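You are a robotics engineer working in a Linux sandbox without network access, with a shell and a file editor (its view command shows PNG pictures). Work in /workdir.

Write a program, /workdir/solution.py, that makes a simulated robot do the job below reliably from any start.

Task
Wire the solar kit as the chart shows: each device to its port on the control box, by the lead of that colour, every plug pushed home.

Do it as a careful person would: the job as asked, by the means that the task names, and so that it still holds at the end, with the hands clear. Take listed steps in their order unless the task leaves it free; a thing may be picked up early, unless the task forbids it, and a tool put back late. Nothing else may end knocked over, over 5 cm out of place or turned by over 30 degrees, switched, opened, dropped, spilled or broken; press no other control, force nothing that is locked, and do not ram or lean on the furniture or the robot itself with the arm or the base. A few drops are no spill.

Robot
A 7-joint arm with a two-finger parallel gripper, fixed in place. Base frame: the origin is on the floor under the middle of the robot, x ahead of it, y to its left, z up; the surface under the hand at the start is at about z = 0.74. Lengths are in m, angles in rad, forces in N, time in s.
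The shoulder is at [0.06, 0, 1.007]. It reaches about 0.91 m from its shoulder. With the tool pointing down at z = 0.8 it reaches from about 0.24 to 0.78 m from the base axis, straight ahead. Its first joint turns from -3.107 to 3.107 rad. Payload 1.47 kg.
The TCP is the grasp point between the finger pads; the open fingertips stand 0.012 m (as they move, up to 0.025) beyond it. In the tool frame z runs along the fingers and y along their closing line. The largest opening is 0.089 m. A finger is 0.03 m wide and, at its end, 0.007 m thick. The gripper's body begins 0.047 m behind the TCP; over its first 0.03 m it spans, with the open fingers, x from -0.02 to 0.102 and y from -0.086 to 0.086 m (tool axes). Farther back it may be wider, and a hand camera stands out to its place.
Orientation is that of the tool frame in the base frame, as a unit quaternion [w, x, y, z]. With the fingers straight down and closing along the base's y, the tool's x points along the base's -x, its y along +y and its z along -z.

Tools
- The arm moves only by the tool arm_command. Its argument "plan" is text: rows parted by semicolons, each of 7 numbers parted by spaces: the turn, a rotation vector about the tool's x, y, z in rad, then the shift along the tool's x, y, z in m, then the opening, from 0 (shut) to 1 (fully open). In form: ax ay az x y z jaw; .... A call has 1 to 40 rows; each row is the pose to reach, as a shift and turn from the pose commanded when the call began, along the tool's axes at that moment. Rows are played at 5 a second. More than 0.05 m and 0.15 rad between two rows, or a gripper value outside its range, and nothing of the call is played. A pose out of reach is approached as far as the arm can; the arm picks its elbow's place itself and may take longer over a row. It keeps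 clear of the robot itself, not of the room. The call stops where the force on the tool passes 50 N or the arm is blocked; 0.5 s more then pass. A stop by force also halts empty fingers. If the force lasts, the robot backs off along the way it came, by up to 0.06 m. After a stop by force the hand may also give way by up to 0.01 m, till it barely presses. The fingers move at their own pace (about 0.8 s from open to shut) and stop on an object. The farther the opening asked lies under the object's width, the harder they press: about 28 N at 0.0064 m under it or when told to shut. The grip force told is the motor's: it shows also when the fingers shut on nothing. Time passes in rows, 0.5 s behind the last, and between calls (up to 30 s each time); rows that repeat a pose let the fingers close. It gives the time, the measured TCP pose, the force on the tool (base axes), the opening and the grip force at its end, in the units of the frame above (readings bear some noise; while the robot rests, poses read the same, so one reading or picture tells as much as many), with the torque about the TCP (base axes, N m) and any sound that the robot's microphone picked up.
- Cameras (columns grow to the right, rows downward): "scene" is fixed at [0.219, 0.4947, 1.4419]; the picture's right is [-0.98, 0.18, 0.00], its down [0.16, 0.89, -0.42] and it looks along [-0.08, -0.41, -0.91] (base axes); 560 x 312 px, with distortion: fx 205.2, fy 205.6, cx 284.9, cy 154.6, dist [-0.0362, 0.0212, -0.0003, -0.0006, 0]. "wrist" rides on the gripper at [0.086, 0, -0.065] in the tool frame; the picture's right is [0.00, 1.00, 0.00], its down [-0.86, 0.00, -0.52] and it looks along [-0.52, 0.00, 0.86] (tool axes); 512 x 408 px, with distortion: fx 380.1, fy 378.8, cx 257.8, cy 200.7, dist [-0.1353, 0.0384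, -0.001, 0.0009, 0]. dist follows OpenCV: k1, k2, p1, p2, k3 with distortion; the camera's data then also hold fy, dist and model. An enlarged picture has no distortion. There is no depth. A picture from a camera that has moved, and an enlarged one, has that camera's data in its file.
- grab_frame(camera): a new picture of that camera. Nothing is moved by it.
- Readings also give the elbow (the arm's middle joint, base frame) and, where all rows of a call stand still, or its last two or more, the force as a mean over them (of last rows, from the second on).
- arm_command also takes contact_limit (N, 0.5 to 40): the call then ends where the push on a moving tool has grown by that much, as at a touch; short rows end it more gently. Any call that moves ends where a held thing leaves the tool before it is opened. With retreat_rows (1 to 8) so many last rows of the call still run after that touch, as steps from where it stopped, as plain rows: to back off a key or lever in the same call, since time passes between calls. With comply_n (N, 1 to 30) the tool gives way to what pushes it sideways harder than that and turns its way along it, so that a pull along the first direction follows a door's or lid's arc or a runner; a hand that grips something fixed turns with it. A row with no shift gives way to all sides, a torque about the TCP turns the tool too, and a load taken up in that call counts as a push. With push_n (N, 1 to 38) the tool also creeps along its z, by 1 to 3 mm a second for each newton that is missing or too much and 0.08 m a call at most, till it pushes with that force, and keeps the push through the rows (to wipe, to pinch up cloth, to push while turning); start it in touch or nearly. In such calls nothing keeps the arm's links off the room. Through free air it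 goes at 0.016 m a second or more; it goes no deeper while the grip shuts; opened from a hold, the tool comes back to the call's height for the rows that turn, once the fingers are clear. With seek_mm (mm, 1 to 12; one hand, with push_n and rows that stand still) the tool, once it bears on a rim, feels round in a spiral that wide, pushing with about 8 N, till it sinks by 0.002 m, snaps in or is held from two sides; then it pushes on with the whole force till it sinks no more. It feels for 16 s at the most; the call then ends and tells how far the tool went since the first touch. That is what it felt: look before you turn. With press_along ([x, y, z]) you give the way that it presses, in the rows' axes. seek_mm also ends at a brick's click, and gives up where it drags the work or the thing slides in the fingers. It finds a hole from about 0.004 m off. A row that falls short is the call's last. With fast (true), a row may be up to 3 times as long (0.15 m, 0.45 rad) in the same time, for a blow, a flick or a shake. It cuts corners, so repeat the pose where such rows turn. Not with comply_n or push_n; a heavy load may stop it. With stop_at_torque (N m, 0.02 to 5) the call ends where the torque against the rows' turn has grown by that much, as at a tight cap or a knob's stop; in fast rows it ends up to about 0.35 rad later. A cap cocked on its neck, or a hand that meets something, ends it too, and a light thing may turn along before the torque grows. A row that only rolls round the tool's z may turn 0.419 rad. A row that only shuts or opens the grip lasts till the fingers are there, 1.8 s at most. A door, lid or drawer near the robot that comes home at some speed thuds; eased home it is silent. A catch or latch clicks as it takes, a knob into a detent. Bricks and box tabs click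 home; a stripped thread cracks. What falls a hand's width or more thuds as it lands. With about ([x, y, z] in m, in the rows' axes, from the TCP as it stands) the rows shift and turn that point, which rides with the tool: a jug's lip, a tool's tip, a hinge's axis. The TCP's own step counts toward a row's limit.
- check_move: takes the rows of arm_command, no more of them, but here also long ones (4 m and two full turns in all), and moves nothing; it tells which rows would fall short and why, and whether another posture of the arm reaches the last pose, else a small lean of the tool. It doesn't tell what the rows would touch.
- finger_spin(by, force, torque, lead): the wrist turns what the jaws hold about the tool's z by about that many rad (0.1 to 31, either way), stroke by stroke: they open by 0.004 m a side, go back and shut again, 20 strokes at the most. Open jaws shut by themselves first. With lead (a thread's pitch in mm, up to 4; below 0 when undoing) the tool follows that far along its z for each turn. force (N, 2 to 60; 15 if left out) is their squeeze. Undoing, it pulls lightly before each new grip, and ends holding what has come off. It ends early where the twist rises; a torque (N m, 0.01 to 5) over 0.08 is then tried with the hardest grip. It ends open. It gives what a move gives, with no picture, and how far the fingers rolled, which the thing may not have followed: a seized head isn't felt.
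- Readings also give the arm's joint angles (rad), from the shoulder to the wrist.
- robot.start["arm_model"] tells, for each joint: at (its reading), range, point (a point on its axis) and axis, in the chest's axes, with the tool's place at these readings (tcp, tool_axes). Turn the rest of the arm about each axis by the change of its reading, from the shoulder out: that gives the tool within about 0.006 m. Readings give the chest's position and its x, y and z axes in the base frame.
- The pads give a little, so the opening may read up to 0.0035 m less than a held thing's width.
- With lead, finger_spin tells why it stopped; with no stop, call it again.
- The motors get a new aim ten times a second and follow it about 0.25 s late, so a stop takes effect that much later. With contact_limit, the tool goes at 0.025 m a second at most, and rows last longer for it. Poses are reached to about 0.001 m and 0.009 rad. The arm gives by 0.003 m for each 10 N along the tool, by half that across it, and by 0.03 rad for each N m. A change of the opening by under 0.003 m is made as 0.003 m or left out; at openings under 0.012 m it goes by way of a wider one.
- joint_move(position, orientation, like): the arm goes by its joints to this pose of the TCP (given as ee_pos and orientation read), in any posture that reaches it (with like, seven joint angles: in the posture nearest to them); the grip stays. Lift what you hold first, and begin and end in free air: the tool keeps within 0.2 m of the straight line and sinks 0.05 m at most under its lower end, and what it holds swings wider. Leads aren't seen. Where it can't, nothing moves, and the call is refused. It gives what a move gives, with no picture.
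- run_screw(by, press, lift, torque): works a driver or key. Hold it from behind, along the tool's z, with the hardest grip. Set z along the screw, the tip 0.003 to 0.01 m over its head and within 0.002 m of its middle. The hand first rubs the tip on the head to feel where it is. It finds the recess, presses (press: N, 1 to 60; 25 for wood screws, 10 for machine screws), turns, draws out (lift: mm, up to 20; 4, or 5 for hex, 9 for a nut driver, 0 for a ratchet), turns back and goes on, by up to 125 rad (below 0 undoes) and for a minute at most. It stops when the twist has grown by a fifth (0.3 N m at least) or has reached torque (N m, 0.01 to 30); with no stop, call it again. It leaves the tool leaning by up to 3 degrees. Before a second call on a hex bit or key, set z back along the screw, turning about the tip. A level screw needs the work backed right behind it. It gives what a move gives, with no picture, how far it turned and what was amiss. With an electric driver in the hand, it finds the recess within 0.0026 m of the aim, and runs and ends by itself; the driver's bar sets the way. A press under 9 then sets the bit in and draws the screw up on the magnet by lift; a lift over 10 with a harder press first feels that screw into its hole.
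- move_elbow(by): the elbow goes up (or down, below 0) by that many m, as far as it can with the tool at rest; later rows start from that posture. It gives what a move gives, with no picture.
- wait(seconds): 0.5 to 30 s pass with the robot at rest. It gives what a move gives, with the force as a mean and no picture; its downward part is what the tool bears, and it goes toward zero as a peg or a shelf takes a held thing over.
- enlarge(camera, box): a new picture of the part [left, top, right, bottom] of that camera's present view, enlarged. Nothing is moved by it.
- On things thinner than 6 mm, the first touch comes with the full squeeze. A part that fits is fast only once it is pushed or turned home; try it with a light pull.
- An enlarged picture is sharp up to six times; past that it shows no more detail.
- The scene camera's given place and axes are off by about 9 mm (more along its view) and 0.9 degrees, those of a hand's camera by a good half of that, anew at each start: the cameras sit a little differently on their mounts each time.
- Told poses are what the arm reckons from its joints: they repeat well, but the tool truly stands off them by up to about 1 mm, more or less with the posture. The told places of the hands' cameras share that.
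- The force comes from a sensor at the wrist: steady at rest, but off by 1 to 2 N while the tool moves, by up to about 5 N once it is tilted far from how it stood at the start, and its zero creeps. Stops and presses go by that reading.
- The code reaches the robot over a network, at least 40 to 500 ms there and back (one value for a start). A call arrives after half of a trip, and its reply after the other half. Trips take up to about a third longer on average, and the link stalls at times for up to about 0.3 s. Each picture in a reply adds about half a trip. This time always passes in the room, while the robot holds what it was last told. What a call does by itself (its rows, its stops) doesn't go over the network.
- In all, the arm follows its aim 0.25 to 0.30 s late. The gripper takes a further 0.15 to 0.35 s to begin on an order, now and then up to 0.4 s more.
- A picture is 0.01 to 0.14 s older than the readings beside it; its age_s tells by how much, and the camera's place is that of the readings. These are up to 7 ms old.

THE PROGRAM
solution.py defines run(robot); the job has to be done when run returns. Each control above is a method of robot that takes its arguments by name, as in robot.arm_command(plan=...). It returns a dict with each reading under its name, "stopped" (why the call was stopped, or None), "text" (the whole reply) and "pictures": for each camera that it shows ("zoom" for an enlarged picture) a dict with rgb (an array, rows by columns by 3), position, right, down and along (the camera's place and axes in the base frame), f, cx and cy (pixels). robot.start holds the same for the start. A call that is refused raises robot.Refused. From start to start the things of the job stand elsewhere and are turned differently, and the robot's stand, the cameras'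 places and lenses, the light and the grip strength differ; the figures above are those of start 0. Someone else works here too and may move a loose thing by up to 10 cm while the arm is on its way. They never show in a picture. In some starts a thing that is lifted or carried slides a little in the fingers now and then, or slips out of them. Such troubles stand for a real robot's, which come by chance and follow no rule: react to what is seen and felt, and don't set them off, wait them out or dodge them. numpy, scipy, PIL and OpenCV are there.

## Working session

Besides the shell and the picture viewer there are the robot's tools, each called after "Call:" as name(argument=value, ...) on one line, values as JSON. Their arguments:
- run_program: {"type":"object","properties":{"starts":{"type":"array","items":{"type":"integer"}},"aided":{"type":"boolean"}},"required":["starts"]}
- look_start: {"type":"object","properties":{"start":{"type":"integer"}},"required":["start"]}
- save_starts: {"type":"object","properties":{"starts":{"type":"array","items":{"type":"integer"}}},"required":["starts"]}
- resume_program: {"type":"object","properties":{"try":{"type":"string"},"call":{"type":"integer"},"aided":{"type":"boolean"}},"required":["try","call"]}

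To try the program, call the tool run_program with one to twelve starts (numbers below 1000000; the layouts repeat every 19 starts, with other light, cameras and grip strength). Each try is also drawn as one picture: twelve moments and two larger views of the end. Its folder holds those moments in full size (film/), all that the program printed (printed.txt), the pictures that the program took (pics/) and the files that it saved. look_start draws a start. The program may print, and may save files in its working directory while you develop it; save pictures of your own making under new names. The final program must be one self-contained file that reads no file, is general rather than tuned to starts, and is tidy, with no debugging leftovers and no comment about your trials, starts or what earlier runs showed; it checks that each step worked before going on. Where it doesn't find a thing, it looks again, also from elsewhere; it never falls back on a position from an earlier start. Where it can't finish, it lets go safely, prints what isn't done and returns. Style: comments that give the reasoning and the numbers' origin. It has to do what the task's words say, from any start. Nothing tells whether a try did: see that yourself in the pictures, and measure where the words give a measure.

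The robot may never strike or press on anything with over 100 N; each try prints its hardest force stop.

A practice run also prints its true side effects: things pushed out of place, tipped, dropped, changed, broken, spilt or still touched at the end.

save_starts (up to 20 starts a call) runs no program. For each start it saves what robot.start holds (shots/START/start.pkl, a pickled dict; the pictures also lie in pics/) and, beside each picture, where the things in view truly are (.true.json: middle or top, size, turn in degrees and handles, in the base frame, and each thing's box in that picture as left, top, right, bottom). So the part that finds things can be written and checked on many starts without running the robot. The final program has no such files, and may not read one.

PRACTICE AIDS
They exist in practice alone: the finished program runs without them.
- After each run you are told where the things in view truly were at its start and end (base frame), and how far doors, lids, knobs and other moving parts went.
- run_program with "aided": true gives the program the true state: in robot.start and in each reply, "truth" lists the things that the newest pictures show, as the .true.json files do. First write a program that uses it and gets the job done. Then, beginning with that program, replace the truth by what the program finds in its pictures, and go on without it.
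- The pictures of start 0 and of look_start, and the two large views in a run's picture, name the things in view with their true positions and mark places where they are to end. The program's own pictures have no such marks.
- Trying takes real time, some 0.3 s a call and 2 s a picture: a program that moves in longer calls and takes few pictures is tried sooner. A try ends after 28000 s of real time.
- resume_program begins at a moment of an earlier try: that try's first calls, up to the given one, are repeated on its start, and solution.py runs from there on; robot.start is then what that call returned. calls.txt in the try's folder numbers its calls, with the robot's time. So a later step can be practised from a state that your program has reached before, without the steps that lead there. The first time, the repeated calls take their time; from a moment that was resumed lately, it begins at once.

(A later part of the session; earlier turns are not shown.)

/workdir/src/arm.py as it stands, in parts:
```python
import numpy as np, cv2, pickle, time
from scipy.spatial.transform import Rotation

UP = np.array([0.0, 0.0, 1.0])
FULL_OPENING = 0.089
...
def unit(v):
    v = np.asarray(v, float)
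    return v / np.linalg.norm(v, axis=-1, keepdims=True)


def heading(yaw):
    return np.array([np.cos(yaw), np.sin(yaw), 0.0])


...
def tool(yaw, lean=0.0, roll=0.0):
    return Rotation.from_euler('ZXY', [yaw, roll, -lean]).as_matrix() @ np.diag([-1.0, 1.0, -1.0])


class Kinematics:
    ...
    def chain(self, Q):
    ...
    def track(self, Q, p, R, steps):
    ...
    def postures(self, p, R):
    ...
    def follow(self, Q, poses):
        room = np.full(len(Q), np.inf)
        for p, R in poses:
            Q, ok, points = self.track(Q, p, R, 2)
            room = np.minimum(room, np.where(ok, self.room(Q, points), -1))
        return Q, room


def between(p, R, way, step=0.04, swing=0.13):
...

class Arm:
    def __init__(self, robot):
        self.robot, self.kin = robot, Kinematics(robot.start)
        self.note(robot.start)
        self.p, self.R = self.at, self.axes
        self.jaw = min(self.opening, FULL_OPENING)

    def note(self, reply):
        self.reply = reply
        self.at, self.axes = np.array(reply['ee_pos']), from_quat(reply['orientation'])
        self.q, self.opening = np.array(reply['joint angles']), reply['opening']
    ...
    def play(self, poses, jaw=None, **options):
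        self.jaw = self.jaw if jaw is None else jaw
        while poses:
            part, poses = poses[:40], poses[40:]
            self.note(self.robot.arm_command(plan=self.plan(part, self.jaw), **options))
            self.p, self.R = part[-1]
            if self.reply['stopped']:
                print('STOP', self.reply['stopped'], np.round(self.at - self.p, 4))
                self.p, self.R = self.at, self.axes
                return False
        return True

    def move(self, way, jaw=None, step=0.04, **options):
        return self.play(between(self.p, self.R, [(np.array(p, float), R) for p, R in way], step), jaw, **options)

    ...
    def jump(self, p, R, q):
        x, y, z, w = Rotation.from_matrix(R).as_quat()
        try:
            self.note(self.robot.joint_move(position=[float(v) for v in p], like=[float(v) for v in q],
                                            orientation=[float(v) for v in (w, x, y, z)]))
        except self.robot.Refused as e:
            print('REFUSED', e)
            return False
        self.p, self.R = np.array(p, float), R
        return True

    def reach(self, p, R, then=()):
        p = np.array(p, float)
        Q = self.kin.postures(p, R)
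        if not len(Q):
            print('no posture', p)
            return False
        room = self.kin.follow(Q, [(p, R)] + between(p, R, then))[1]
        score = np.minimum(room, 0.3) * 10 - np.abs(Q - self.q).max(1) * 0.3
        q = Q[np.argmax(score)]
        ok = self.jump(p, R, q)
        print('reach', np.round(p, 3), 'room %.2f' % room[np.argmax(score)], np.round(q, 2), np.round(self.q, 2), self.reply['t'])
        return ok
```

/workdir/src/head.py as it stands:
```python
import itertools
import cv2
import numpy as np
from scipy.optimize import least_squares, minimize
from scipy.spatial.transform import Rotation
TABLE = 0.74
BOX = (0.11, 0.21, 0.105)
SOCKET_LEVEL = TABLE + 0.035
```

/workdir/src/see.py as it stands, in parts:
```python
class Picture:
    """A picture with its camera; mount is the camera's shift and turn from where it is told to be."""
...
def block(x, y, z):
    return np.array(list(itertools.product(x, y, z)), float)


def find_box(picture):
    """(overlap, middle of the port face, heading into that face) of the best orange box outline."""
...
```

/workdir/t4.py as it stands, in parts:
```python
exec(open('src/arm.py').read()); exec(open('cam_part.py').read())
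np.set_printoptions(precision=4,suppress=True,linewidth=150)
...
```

View /workdir/v/a.png

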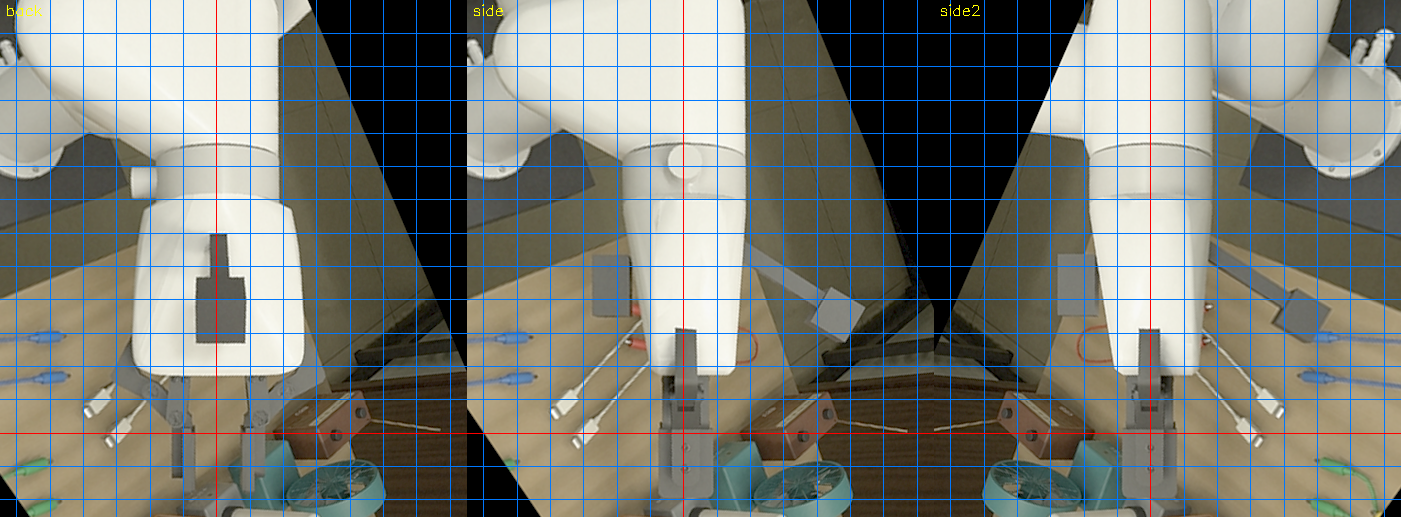

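```bash
cd /workdir && python3 - <<'EOF'
s=open('src/arm.py').read()
i=s.index('    def reach(self, p, R, then=()):')
s=s[:i]+'''    def posture(self, p, R, then=()):
        """(joint angles, room) of the posture at p, R from which the way `then` can be followed."""
        Q = self.kin.postures(p, R)
        if not len(Q):
            return None, -1.0
        room = self.kin.follow(Q, [(p, R)] + between(p, R, then))[1]
        k = np.argmax(np.minimum(room, 0.22) * 12 - np.abs(Q - self.q).max(1) * 0.3)
        return Q[k], room[k]

    def path_is_free(self, q):
        p, R, _, _ = self.kin.chain(np.linspace(self.q, q, 25))
        gaps = np.array([self.gap(hand_points(*pose, self.jaw)) for pose in zip(p, R)])
        return gaps.min() > min(0.03, gaps[0] - 0.004, gaps[-1] - 0.004)

    def reach(self, p, R, then=()):
        """Takes the empty hand to p, R by its joints, by way of the open air if need be."""
        p = np.array(p, float)
        q, room = self.posture(p, R, then)
        log('reach', p, 'room %.2f' % room, q, 't', self.reply['t'])
        if q is None:
            return False
        if self.path_is_free(q) and self.jump(p, R, q):
            return True
        log('  by way of the open air')
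        self.move([(self.aloft(self.p), self.R)])
        high = self.aloft(p)
        return self.jump(high, R, self.kin.track(q[None], high, R, 8)[0][0]) and self.jump(p, R, q)

    def aloft(self, p):
        return np.r_[unit(p[:2]) * np.clip(np.hypot(*p[:2]), 0.36, 0.45), max(p[2], 1.1)]

    def facing(self, target, yaw, lean, distance, above=0.0):
        """The pose that has the target at that distance from the hand camera, `above` rad above its axis."""
        R = tool(yaw, lean)
        sight = self.eye_axes @ (0, -np.sin(above), np.cos(above))
        return target - R @ (self.eye + sight * distance), R
'''
s=s.replace('''        self.jaw = min(self.opening, FULL_OPENING)
''','''        self.jaw = min(self.opening, FULL_OPENING)
        camera = Picture(robot.start['pictures']['wrist'])
        self.eye, self.eye_axes = self.R.T @ (camera.c - self.p), self.R.T @ camera.R
        self.gap = lambda points: points[:, 2].min() - 1.0
''')
s=s.replace('''class Arm:''','''def hand_points(p, R, jaw):
    """Corners of the hand's outline: fingertips, finger roots, knuckles, body, camera and the block opposite it."""
    parts = [((-0.015, 0.015), jaw / 2 + 0.007, (0.025,)), ((-0.016, 0.016), jaw / 2 + 0.014, (0.013,)),
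             ((-0.007, 0.007), jaw / 2 + 0.051, (-0.043,)), ((-0.02, 0.033), 0.051, (-0.047,)),
             ((-0.037, 0.037), 0.047, (-0.15,)), ((0.085, 0.112), 0.013, (-0.065, -0.095)),
             ((-0.056,), 0.02, (-0.079, -0.117))]
    return np.vstack([block(x, (-y, y), z) for x, y, z in parts]) @ R.T + p


class Arm:''')
s=s.replace("print('STOP', self.reply['stopped'],","log('STOP', self.reply['stopped'][:70],").replace("print('REFUSED', e)","log('REFUSED', e)")
s=s.replace("import numpy as np, cv2, pickle, time\nfrom scipy.spatial.transform import Rotation\n","")
open('src/arm.py','w').write(s)
EOF
cat > src/dev.py <<'EOF'
import pickle, time
np.set_printoptions(precision=4,suppress=True,linewidth=170)
def log(*a): print(*a)
EOF
cat > ex10.py <<'EOF'
def run(robot):
    a=Arm(robot)
    def grab(name):
        d=robot.grab_frame(camera='wrist')['pictures']['wrist']; shots.append((name,d)); return Picture(d)
    shots=[]
    sc,c,yaw=find_box(Picture(robot.start['pictures']['scene']))
    az=np.arctan2(c[1],c[0])
    a.reach(heading(az)*0.36+UP*1.12,tool(az,0.0))
    sc,c,yaw=find_box(grab('box')); log('box',sc,c,yaw)
    n=heading(yaw); l=heading(yaw+np.pi/2)
    def gap(P):
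        u=(P-c)@n
        return np.minimum(P[:,2]-0.74,np.minimum(np.maximum(-u,P[:,2]-1.0),0.1-u)).min()
    a.gap=gap
    for v in (0.25,0.0,-0.3):
        t=c+l*v-n*0.2; t[2]=0.74
        a.reach(*a.facing(t,yaw,-0.25,0.44,0.2)); grab('table')
    for v in (-0.36,-0.2,0.0,0.22):
        a.reach(*a.facing(c+l*v,yaw,0.3,0.28,0.0)); grab('row')
    a.reach(c-n*0.22+UP*0.28,tool(yaw,0.75)); grab('chart')
    pickle.dump(dict(shots=shots,c=c,yaw=yaw),open('shots.pkl','wb'))
EOF
cat src/head.py src/dev.py src/arm.py src/see.py ex10.py > solution.py
```

```text
(no output)
```

Call:
run_program(starts=[0,1,2,3,5,6])

```text
start 0: the program ran to its end; ended at 30 s after 21 calls; force stops 0; side effects: none; picture: runs/013_start0/film.png
truly, at the start (base frame, m): yellow lead middle [0.465, 0.361, 0.742]; yellow plug middle [0.433, 0.226, 0.747], turned 176.0 degrees; yellow plug middle [0.477, 0.222, 0.747], turned 176.0 degrees; red lead middle [0.416, -0.225, 0.743]; red plug middle [0.327, -0.114, 0.747], turned 29.0 degrees; red plug middle [0.368, -0.096, 0.747], turned 32.0 degrees; blue lead middle [0.269, 0.205, 0.742]; blue plug middle [0.293, 0.068, 0.746], turned -161.0 degrees; blue plug middle [0.335, 0.083, 0.746], turned -161.0 degrees; green lead middle [0.491, 0.258, 0.743]; green plug middle [0.411, 0.145, 0.746], turned -168.0 degrees; green plug middle [0.455, 0.155, 0.746], turned -168.0 degrees; white lead middle [0.373, -0.1, 0.743]; white plug middle [0.385, 0.038, 0.745], turned -14.0 degrees; white plug middle [0.429, 0.027, 0.745], turned -14.0 degrees; control box middle [0.613, 0.119, 0.793], turned -99.0 degrees
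truly, at the end (base frame, m): yellow lead middle [0.465, 0.361, 0.742]; yellow plug middle [0.433, 0.226, 0.747], turned 176.0 degrees; yellow plug middle [0.477, 0.222, 0.747], turned 176.0 degrees; blue lead middle [0.269, 0.205, 0.742]; blue plug middle [0.293, 0.068, 0.746], turned -161.0 degrees; blue plug middle [0.335, 0.083, 0.746], turned -161.0 degrees; green lead middle [0.491, 0.258, 0.743]; green plug middle [0.411, 0.145, 0.746], turned -168.0 degrees; green plug middle [0.455, 0.155, 0.746], turned -168.0 degrees; white plug middle [0.385, 0.038, 0.745], turned -14.0 degrees; white plug middle [0.429, 0.027, 0.745], turned -14.0 degrees; control box middle [0.613, 0.119, 0.793], turned -99.0 degrees
reach [0.3503 0.0832 1.12  ] room 0.40 [ 1.3985 -0.8367 -0.6383  2.0871 -0.4673  1.7598 -2.5318] t 0.0
box 0.9513148432123252 [0.56   0.1264 0.775 ] -0.1561099287142687
reach [0.4286 0.4001 1.094 ] room 0.40 [ 0.7658  0.4131 -0.0473  1.1199  0.2145  1.7668 -2.239 ] t 2.0
reach [0.3897 0.1532 1.094 ] room 0.37 [ 0.0101 -0.2107  0.2966  1.8634  0.1705  1.7053 -2.6878] t 4.4
reach [ 0.343  -0.1432  1.094 ] room 0.18 [ 0.9205 -0.7022 -0.8987  1.9436 -0.4664  1.909  -2.8718] t 7.0
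reach [ 0.3986 -0.2125  0.9253] room 0.40 [-1.7551 -0.7298  1.0441  2.5369  0.9946  0.9972  1.9671] t 9.3
REFUSED it found no way there; nothing moved
  by way of the open air
reach [ 0.4235 -0.0545  0.9253] room 0.40 [ 0.905  -0.906  -0.9861  2.659  -0.9867  0.9854 -2.4084] t 18.5
reach [0.4546 0.1431 0.9253] room 0.40 [ 1.2882 -0.4075 -0.8515  2.4992 -0.6979  0.781  -2.0714] t 24.6
reach [0.4888 0.3604 0.9253] room 0.40 [ 1.0003  0.225  -0.2428  1.9561 -0.2587  0.8007 -2.0519] t 26.2
reach [0.3427 0.1606 1.055 ] room 0.40 [ 0.9515 -0.9279 -0.0367  2.7195 -0.7836  1.0855 -1.7749] t 27.9

start 1: the program ran to its end; ended at 26 s after 18 calls; force stops 0; side effects: none; picture: runs/013_start1/film.png
truly, at the start (base frame, m): yellow lead middle [0.474, 0.184, 0.742]; yellow plug middle [0.387, 0.075, 0.746], turned 151.0 degrees; yellow plug middle [0.426, 0.053, 0.746], turned 151.0 degrees; red lead middle [0.383, -0.136, 0.743]; red plug middle [0.296, -0.029, 0.746], turned 37.0 degrees; red plug middle [0.332, -0.006, 0.746], turned 30.0 degrees; blue lead middle [0.331, 0.355, 0.742]; blue plug middle [0.295, 0.22, 0.746], turned 174.0 degrees; blue plug middle [0.34, 0.216, 0.746], turned 174.0 degrees; green lead middle [0.523, 0.344, 0.761]; green plug middle [0.46, 0.228, 0.746], turned 152.0 degrees; green plug middle [0.502, 0.209, 0.746], turned 154.0 degrees; white lead middle [0.445, -0.18, 0.743]; white plug middle [0.479, -0.045, 0.745], turned -24.0 degrees; white plug middle [0.52, -0.064, 0.745], turned -23.0 degrees; control box middle [0.605, 0.129, 0.793], turned -85.0 degrees
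truly, at the end (base frame, m): yellow lead middle [0.474, 0.184, 0.742]; yellow plug middle [0.387, 0.075, 0.746], turned 151.0 degrees; yellow plug middle [0.426, 0.053, 0.746], turned 151.0 degrees; red lead middle [0.383, -0.136, 0.743]; red plug middle [0.296, -0.029, 0.746], turned 37.0 degrees; red plug middle [0.332, -0.006, 0.746], turned 30.0 degrees; blue lead middle [0.331, 0.355, 0.742]; blue plug middle [0.295, 0.22, 0.746], turned 174.0 degrees; blue plug middle [0.34, 0.216, 0.746], turned 174.0 degrees; green lead middle [0.523, 0.344, 0.761]; green plug middle [0.46, 0.228, 0.746], turned 152.0 degrees; green plug middle [0.502, 0.209, 0.746], turned 154.0 degrees; white lead middle [0.445, -0.18, 0.743]; white plug middle [0.479, -0.045, 0.745], turned -24.0 degrees; white plug middle [0.52, -0.064, 0.745], turned -23.0 degrees; control box middle [0.605, 0.129, 0.793], turned -85.0 degrees
reach [0.351  0.0802 1.12  ] room 0.40 [ 1.3877 -0.8373 -0.6383  2.0879 -0.4674  1.7596 -2.5335] t 0.0
box 0.9366911165538693 [0.5577 0.1248 0.775 ] 0.08555834730296985
reach [0.3627 0.3585 1.0941] room 0.40 [ 0.795   0.1412 -0.0146  1.4867  0.1627  1.7056 -2.44  ] t 1.3
reach [0.3841 0.1095 1.0941] room 0.22 [ 0.8055 -0.2749 -0.4361  1.9023 -0.0392  1.7284 -2.8306] t 3.5
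reach [ 0.4097 -0.1894  1.0941] room 0.40 [-2.0539 -0.5695  1.233   1.732   0.3297  1.7578  2.1792] t 5.1
reach [ 0.4807 -0.2434  0.9246] room 0.40 [-2.0707 -0.2921  1.4296  2.2594  0.6953  0.8051  1.9799] t 11.8
reach [ 0.467  -0.084   0.9246] room 0.27 [-1.3599 -0.6208  1.0569  2.5125  0.9054  0.8712  2.1607] t 14.0
reach [0.4499 0.1153 0.9246] room 0.40 [ 1.451  -0.7152 -1.0653  2.5399 -0.9601  0.9134 -2.2187] t 15.8
reach [0.4311 0.3345 0.9246] room 0.40 [ 1.1513  0.007  -0.3592  2.2376 -0.3026  0.6893 -2.2201] t 21.8
reach [0.3385 0.106  1.055 ] room 0.24 [ 0.5841 -1.2759 -0.0272  2.9189 -0.4653  0.861  -2.47  ] t 23.7

start 2: the program ran to its end; ended at 35 s after 19 calls; force stops 0; side effects: none; picture: runs/013_start2/film.png
truly, at the start (base frame, m): yellow lead middle [0.224, 0.468, 0.742]; yellow plug middle [0.307, 0.356, 0.746], turned -134.0 degrees; yellow plug middle [0.338, 0.389, 0.746], turned -134.0 degrees; red lead middle [0.499, 0.171, 0.744]; red plug middle [0.361, 0.168, 0.746], turned 81.0 degrees; red plug middle [0.363, 0.19, 0.746], turned 93.0 degrees; blue lead middle [0.074, 0.46, 0.742]; blue plug middle [0.158, 0.348, 0.746], turned -134.0 degrees; blue plug middle [0.189, 0.381, 0.746], turned -134.0 degrees; green lead middle [0.281, 0.55, 0.742]; green plug middle [0.352, 0.43, 0.746], turned -140.0 degrees; green plug middle [0.386, 0.459, 0.746], turned -140.0 degrees; white lead middle [0.477, 0.231, 0.744]; white plug middle [0.39, 0.335, 0.745], turned 32.0 degrees; white plug middle [0.425, 0.363, 0.745], turned 29.0 degrees
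truly, at the end (base frame, m): yellow lead middle [0.224, 0.468, 0.742]; yellow plug middle [0.307, 0.356, 0.746], turned -134.0 degrees; yellow plug middle [0.338, 0.389, 0.746], turned -134.0 degrees; red lead middle [0.499, 0.171, 0.744]; red plug middle [0.361, 0.168, 0.746], turned 81.0 degrees; red plug middle [0.363, 0.19, 0.746], turned 93.0 degrees; blue lead middle [0.074, 0.46, 0.742]; blue plug middle [0.158, 0.348, 0.746], turned -134.0 degrees; blue plug middle [0.189, 0.381, 0.746], turned -134.0 degrees; green lead middle [0.281, 0.55, 0.742]; green plug middle [0.352, 0.43, 0.746], turned -140.0 degrees; green plug middle [0.386, 0.459, 0.746], turned -140.0 degrees; white lead middle [0.477, 0.231, 0.744]; white plug middle [0.39, 0.335, 0.745], turned 32.0 degrees; white plug middle [0.425, 0.363, 0.745], turned 29.0 degrees; control box middle [0.488, 0.504, 0.793], turned -58.0 degrees
reach [0.2457 0.2631 1.12  ] room 0.29 [ 1.5536 -0.5706 -0.4073  2.0688 -0.2157  1.6045 -2.7631] t 0.0
box 0.9401582637491952 [0.4437 0.4692 0.775 ] 0.5668038544674003
reach [0.1623 0.5869 1.094 ] room -1.00 None t 1.4
reach [0.2966 0.376  1.094 ] room 0.31 [ 0.9649  0.0932 -0.0111  1.5378  0.0959  1.742  -2.7492] t 1.4
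reach [0.4576 0.1229 1.094 ] room 0.40 [ 1.7009  0.5088 -1.7437  1.6227  0.3538  1.8125  2.508 ] t 4.1
reach [0.5457 0.1076 0.9245] room 0.40 [ 1.8317  0.2411 -1.6797  2.2699  0.5699  0.6894  2.35  ] t 11.4
reach [0.4598 0.2426 0.9245] room 0.23 [ 2.5461  0.3029 -2.0182  2.4003  0.4883  0.6214  2.7619] t 14.1
reach [0.3524 0.4113 0.9245] room 0.40 [-0.5525  0.2313  1.5771  2.2397 -0.5678  0.6994 -2.3127] t 16.3
  by way of the open air
reach [0.2343 0.5969 0.9245] room 0.40 [ 0.4608  0.7699  1.2083  1.6464 -1.0585  1.1862 -1.7845] t 28.7
reach [0.2581 0.3511 1.055 ] room 0.40 [-0.9092  0.9572  2.464   2.559  -1.2964  1.298  -1.6728] t 31.4

start 3: the program ran to its end; ended at 39 s after 22 calls; force stops 0; side effects: none; picture: runs/013_start3/film.png
truly, at the start (base frame, m): yellow lead middle [0.411, 0.161, 0.742]; yellow plug middle [0.409, 0.021, 0.746], turned -171.0 degrees; yellow plug middle [0.454, 0.028, 0.746], turned -171.0 degrees; red lead middle [0.358, -0.238, 0.742]; red plug middle [0.274, -0.127, 0.746], turned 28.0 degrees; red plug middle [0.314, -0.106, 0.746], turned 28.0 degrees; blue lead middle [0.227, 0.172, 0.742]; blue plug middle [0.228, 0.033, 0.746], turned -171.0 degrees; blue plug middle [0.272, 0.04, 0.746], turned -171.0 degrees; green lead middle [0.393, 0.301, 0.743]; green plug middle [0.417, 0.164, 0.746], turned -161.0 degrees; green plug middle [0.46, 0.179, 0.746], turned -161.0 degrees; white lead middle [0.458, -0.225, 0.742]; white plug middle [0.403, -0.103, 0.745], turned 22.0 degrees; white plug middle [0.445, -0.086, 0.745], turned 22.0 degrees; control box middle [0.587, 0.073, 0.793], turned -92.0 degrees
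truly, at the end (base frame, m): yellow lead middle [0.411, 0.161, 0.742]; yellow plug middle [0.409, 0.021, 0.746], turned -171.0 degrees; yellow plug middle [0.454, 0.028, 0.746], turned -171.0 degrees; red lead middle [0.358, -0.238, 0.742]; red plug middle [0.274, -0.127, 0.746], turned 28.0 degrees; red plug middle [0.314, -0.106, 0.746], turned 28.0 degrees; blue lead middle [0.227, 0.172, 0.742]; blue plug middle [0.228, 0.033, 0.746], turned -171.0 degrees; blue plug middle [0.272, 0.04, 0.746], turned -171.0 degrees; green lead middle [0.393, 0.301, 0.743]; green plug middle [0.417, 0.164, 0.746], turned -161.0 degrees; green plug middle [0.46, 0.179, 0.746], turned -161.0 degrees; white lead middle [0.458, -0.225, 0.742]; white plug middle [0.403, -0.103, 0.745], turned 22.0 degrees; white plug middle [0.445, -0.086, 0.745], turned 22.0 degrees; control box middle [0.587, 0.073, 0.793], turned -92.0 degrees
reach [0.3559 0.0539 1.12  ] room 0.40 [ 1.437  -0.9191 -0.6748  2.0783 -0.5382  1.8213 -2.4532] t 0.0
box 0.9604778899789528 [0.5371 0.0793 0.775 ] -0.052856584240927824
reach [0.3769 0.3387 1.0939] room 0.40 [ 0.7379  0.107  -0.0163  1.5333  0.1767  1.6801 -2.3634] t 6.6
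reach [0.3637 0.089  1.0939] room 0.26 [ 0.4721 -0.3433 -0.1959  1.9865  0.0192  1.7277 -2.7925] t 8.9
reach [ 0.3479 -0.2105  1.0939] room 0.40 [ 1.0827  0.7086 -2.0991  1.8669  0.3812  1.7894  2.0802] t 11.4
  by way of the open air
reach [ 0.4107 -0.274   0.9246] room 0.40 [ 1.1195  0.5035 -1.941   2.3773  0.8897  0.9282  1.8319] t 20.7
reach [ 0.4192 -0.1142  0.9246] room 0.24 [ 1.7483  0.8098 -2.1676  2.6233  0.9875  0.9849  2.1313] t 22.9
reach [0.4297 0.0855 0.9246] room 0.40 [ 1.3525 -0.8267 -0.9972  2.6093 -1.0139  1.0146 -2.0855] t 24.8
  by way of the open air
reach [0.4414 0.3052 0.9246] room 0.40 [ 2.0513 -0.0633 -1.2968  2.2542 -0.4166  0.7352 -2.0522] t 34.2
reach [0.3175 0.0909 1.055 ] room 0.25 [ 0.8038 -1.3523 -0.0621  2.9009 -0.6618  1.1178 -2.1631] t 36.2

start 5: the program ran to its end; ended at 34 s after 19 calls; force stops 0; side effects: none; picture: runs/013_start5/film.png
truly, at the start (base frame, m): yellow lead middle [0.279, 0.552, 0.743]; yellow plug middle [0.298, 0.419, 0.746], turned -153.0 degrees; yellow plug middle [0.352, 0.427, 0.746], turned -158.0 degrees; red lead middle [0.549, 0.112, 0.742]; red plug middle [0.429, 0.181, 0.746], turned 51.0 degrees; red plug middle [0.457, 0.216, 0.746], turned 51.0 degrees; blue lead middle [0.286, 0.396, 0.742]; blue plug middle [0.36, 0.292, 0.746], turned -155.0 degrees; blue plug middle [0.401, 0.311, 0.746], turned -155.0 degrees; green lead middle [0.297, 0.59, 0.744]; green plug middle [0.387, 0.478, 0.746], turned -126.0 degrees; green plug middle [0.419, 0.526, 0.746], turned -136.0 degrees; white lead middle [0.648, 0.237, 0.742]; white plug middle [0.526, 0.304, 0.745], turned 52.0 degrees; white plug middle [0.553, 0.34, 0.745], turned 52.0 degrees; control box middle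 [0.562, 0.516, 0.793], turned -52.0 degrees
truly, at the end (base frame, m): yellow lead middle [0.279, 0.552, 0.743]; yellow plug middle [0.298, 0.419, 0.746], turned -153.0 degrees; yellow plug middle [0.352, 0.427, 0.746], turned -158.0 degrees; red lead middle [0.549, 0.112, 0.742]; red plug middle [0.429, 0.181, 0.746], turned 51.0 degrees; red plug middle [0.457, 0.216, 0.746], turned 51.0 degrees; blue lead middle [0.286, 0.396, 0.742]; blue plug middle [0.36, 0.292, 0.746], turned -155.0 degrees; blue plug middle [0.401, 0.311, 0.746], turned -155.0 degrees; green lead middle [0.297, 0.59, 0.744]; green plug middle [0.387, 0.478, 0.746], turned -126.0 degrees; green plug middle [0.419, 0.526, 0.746], turned -136.0 degrees; white lead middle [0.648, 0.237, 0.742]; white plug middle [0.526, 0.304, 0.745], turned 52.0 degrees; white plug middle [0.553, 0.34, 0.745], turned 52.0 degrees; control box middle [0.562, 0.516, 0.793], turned -52.0 degrees
reach [0.2657 0.2429 1.12  ] room 0.26 [ 1.4031 -0.5702 -0.3638  2.0792 -0.1934  1.6019 -2.7956] t 0.0
box 0.9697190790679084 [0.5274 0.4845 0.775 ] 0.6711871393722159
reach [0.2364 0.5717 1.0943] room -1.00 None t 1.9
reach [0.3919 0.376  1.0943] room 0.26 [ 0.2793  0.4307  0.7868  1.1978 -0.2168  1.8635 -2.7976] t 1.9
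reach [0.5784 0.141  1.0943] room 0.37 [ 0.9138  0.8401 -1.3974  0.9202  0.6916  2.0597  2.3461] t 4.8
reach [0.667  0.1353 0.925 ] room 0.40 [ 1.0998  0.7266 -1.1933  1.7082  0.997   1.0571  2.0763] t 11.6
reach [0.5675 0.2606 0.925 ] room 0.40 [ 1.5034  0.4227 -1.1433  1.9936  0.6728  0.7641  2.474 ] t 13.8
reach [0.4431 0.4172 0.925 ] room 0.12 [ 1.9423  0.4325 -1.1906  2.0243  0.5511  0.7081  2.9363] t 16.1
reach [0.3063 0.5895 0.925 ] room 0.40 [ 0.359   0.787   1.1808  1.6144 -1.0382  1.1185 -2.0297] t 17.7
  by way of the open air
reach [0.3551 0.3477 1.055 ] room 0.40 [ 0.9487 -0.5235 -0.0665  2.5875 -0.4899  0.3761 -2.542 ] t 31.5

start 6: the program ran to its end; ended at 37 s after 22 calls; force stops 0; side effects: none; picture: runs/013_start6/film.png
truly, at the start (base frame, m): yellow lead middle [0.336, 0.502, 0.742]; yellow plug middle [0.365, 0.366, 0.746], turned -159.0 degrees; yellow plug middle [0.407, 0.383, 0.746], turned -159.0 degrees; red lead middle [0.505, 0.101, 0.742]; red plug middle [0.401, 0.194, 0.746], turned 39.0 degrees; red plug middle [0.436, 0.223, 0.746], turned 39.0 degrees; blue lead middle [0.105, 0.584, 0.742]; blue plug middle [0.21, 0.492, 0.746], turned -122.0 degrees; blue plug middle [0.234, 0.53, 0.746], turned -122.0 degrees; green lead middle [0.146, 0.648, 0.742]; green plug middle [0.261, 0.57, 0.746], turned -115.0 degrees; green plug middle [0.28, 0.611, 0.747], turned -115.0 degrees; white lead middle [0.641, 0.232, 0.742]; white plug middle [0.527, 0.305, 0.745], turned 56.0 degrees; white plug middle [0.552, 0.342, 0.745], turned 56.0 degrees; control box middle [0.45, 0.567, 0.793], turned -41.0 degrees
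truly, at the end (base frame, m): yellow lead middle [0.336, 0.502, 0.742]; red lead middle [0.505, 0.101, 0.742]; blue lead middle [0.105, 0.584, 0.742]; green lead middle [0.146, 0.648, 0.742]; green plug middle [0.28, 0.611, 0.747], turned -115.0 degrees; white lead middle [0.641, 0.232, 0.742]; white plug middle [0.527, 0.305, 0.745], turned 56.0 degrees; white plug middle [0.552, 0.342, 0.745], turned 56.0 degrees; control box middle [0.45, 0.567, 0.793], turned -41.0 degrees
reach [0.1962 0.3018 1.12  ] room 0.40 [ 2.0364 -0.6265 -0.5915  2.0378 -0.3338  1.6407 -2.6221] t 0.0
box 0.954718619014867 [0.4218 0.5257 0.775 ] 0.8653000764758629
reach [0.1203 0.5552 1.0939] room 0.26 [ 1.2753  0.6113  0.2528  0.8122  0.003   1.9361 -2.5076] t 1.8
reach [0.3106 0.3931 1.0939] room 0.26 [ 0.1115  0.3559  1.116   1.3979 -0.2351  1.8173 -2.7981] t 4.2
reach [0.539  0.1986 1.0939] room 0.40 [ 1.1884  0.7788 -1.4355  1.0983  0.6015  1.9785  2.2609] t 6.6
  by way of the open air
reach [0.627  0.2102 0.925 ] room 0.40 [ 1.2991  0.7138 -1.2557  1.774   1.0202  1.0732  1.9861] t 16.5
reach [0.5052 0.314  0.925 ] room 0.40 [ 1.7162  0.2871 -1.177   2.104   0.5515  0.699   2.4821] t 18.6
reach [0.3529 0.4437 0.925 ] room 0.26 [ 2.7896 -0.4113 -1.7124  2.1471 -0.699   0.7358 -2.5214] t 20.3
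  by way of the open air
reach [0.1854 0.5863 0.925 ] room 0.25 [ 1.6042  0.3046 -0.2226  1.8716 -0.1296  0.7173 -2.5198] t 31.7
reach [0.2791 0.3582 1.055 ] room 0.39 [ 1.0972 -0.6794 -0.0587  2.6966 -0.3967  0.4073 -2.6625] t 34.8
```

```bash
cd /workdir; ls runs; cat runs/*_start6/printed.txt
```

```text
002_start1
003_start0
004_start0
005_start0
006_start0
007_start0
008_start0
009_start0
010_start0
011_start0
012_start0
013_start0
013_start1
013_start2
013_start3
013_start5
013_start6
reach [0.1962 0.3018 1.12  ] room 0.40 [ 2.0364 -0.6265 -0.5915  2.0378 -0.3338  1.6407 -2.6221] t 0.0
box 0.954718619014867 [0.4218 0.5257 0.775 ] 0.8653000764758629
reach [0.1203 0.5552 1.0939] room 0.26 [ 1.2753  0.6113  0.2528  0.8122  0.003   1.9361 -2.5076] t 1.8
reach [0.3106 0.3931 1.0939] room 0.26 [ 0.1115  0.3559  1.116   1.3979 -0.2351  1.8173 -2.7981] t 4.2
reach [0.539  0.1986 1.0939] room 0.40 [ 1.1884  0.7788 -1.4355  1.0983  0.6015  1.9785  2.2609] t 6.6
  by way of the open air
reach [0.627  0.2102 0.925 ] room 0.40 [ 1.2991  0.7138 -1.2557  1.774   1.0202  1.0732  1.9861] t 16.5
reach [0.5052 0.314  0.925 ] room 0.40 [ 1.7162  0.2871 -1.177   2.104   0.5515  0.699   2.4821] t 18.6
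reach [0.3529 0.4437 0.925 ] room 0.26 [ 2.7896 -0.4113 -1.7124  2.1471 -0.699   0.7358 -2.5214] t 20.3
  by way of the open air
reach [0.1854 0.5863 0.925 ] room 0.25 [ 1.6042  0.3046 -0.2226  1.8716 -0.1296  0.7173 -2.5198] t 31.7
reach [0.2791 0.3582 1.055 ] room 0.39 [ 1.0972 -0.6794 -0.0587  2.6966 -0.3967  0.4073 -2.6625] t 34.8
```

```bash
cd /workdir && cat > t8.py <<'EOF'
for f in ('head','dev','arm','see'): exec(open(f'src/{f}.py').read())
out=[]
for s in (0,1,2,3,5,6):
    D=pickle.load(open(f'runs/013_start{s}/shots.pkl','rb'))
    out.append(np.hstack([d['rgb'] for n,d in D['shots'] if n in('row',)]))
cv2.imwrite('v/a.png',np.vstack([o[60:330] for o in out])[:,:,::-1])
EOF
python3 t8.py
```

```text
(no output)
```

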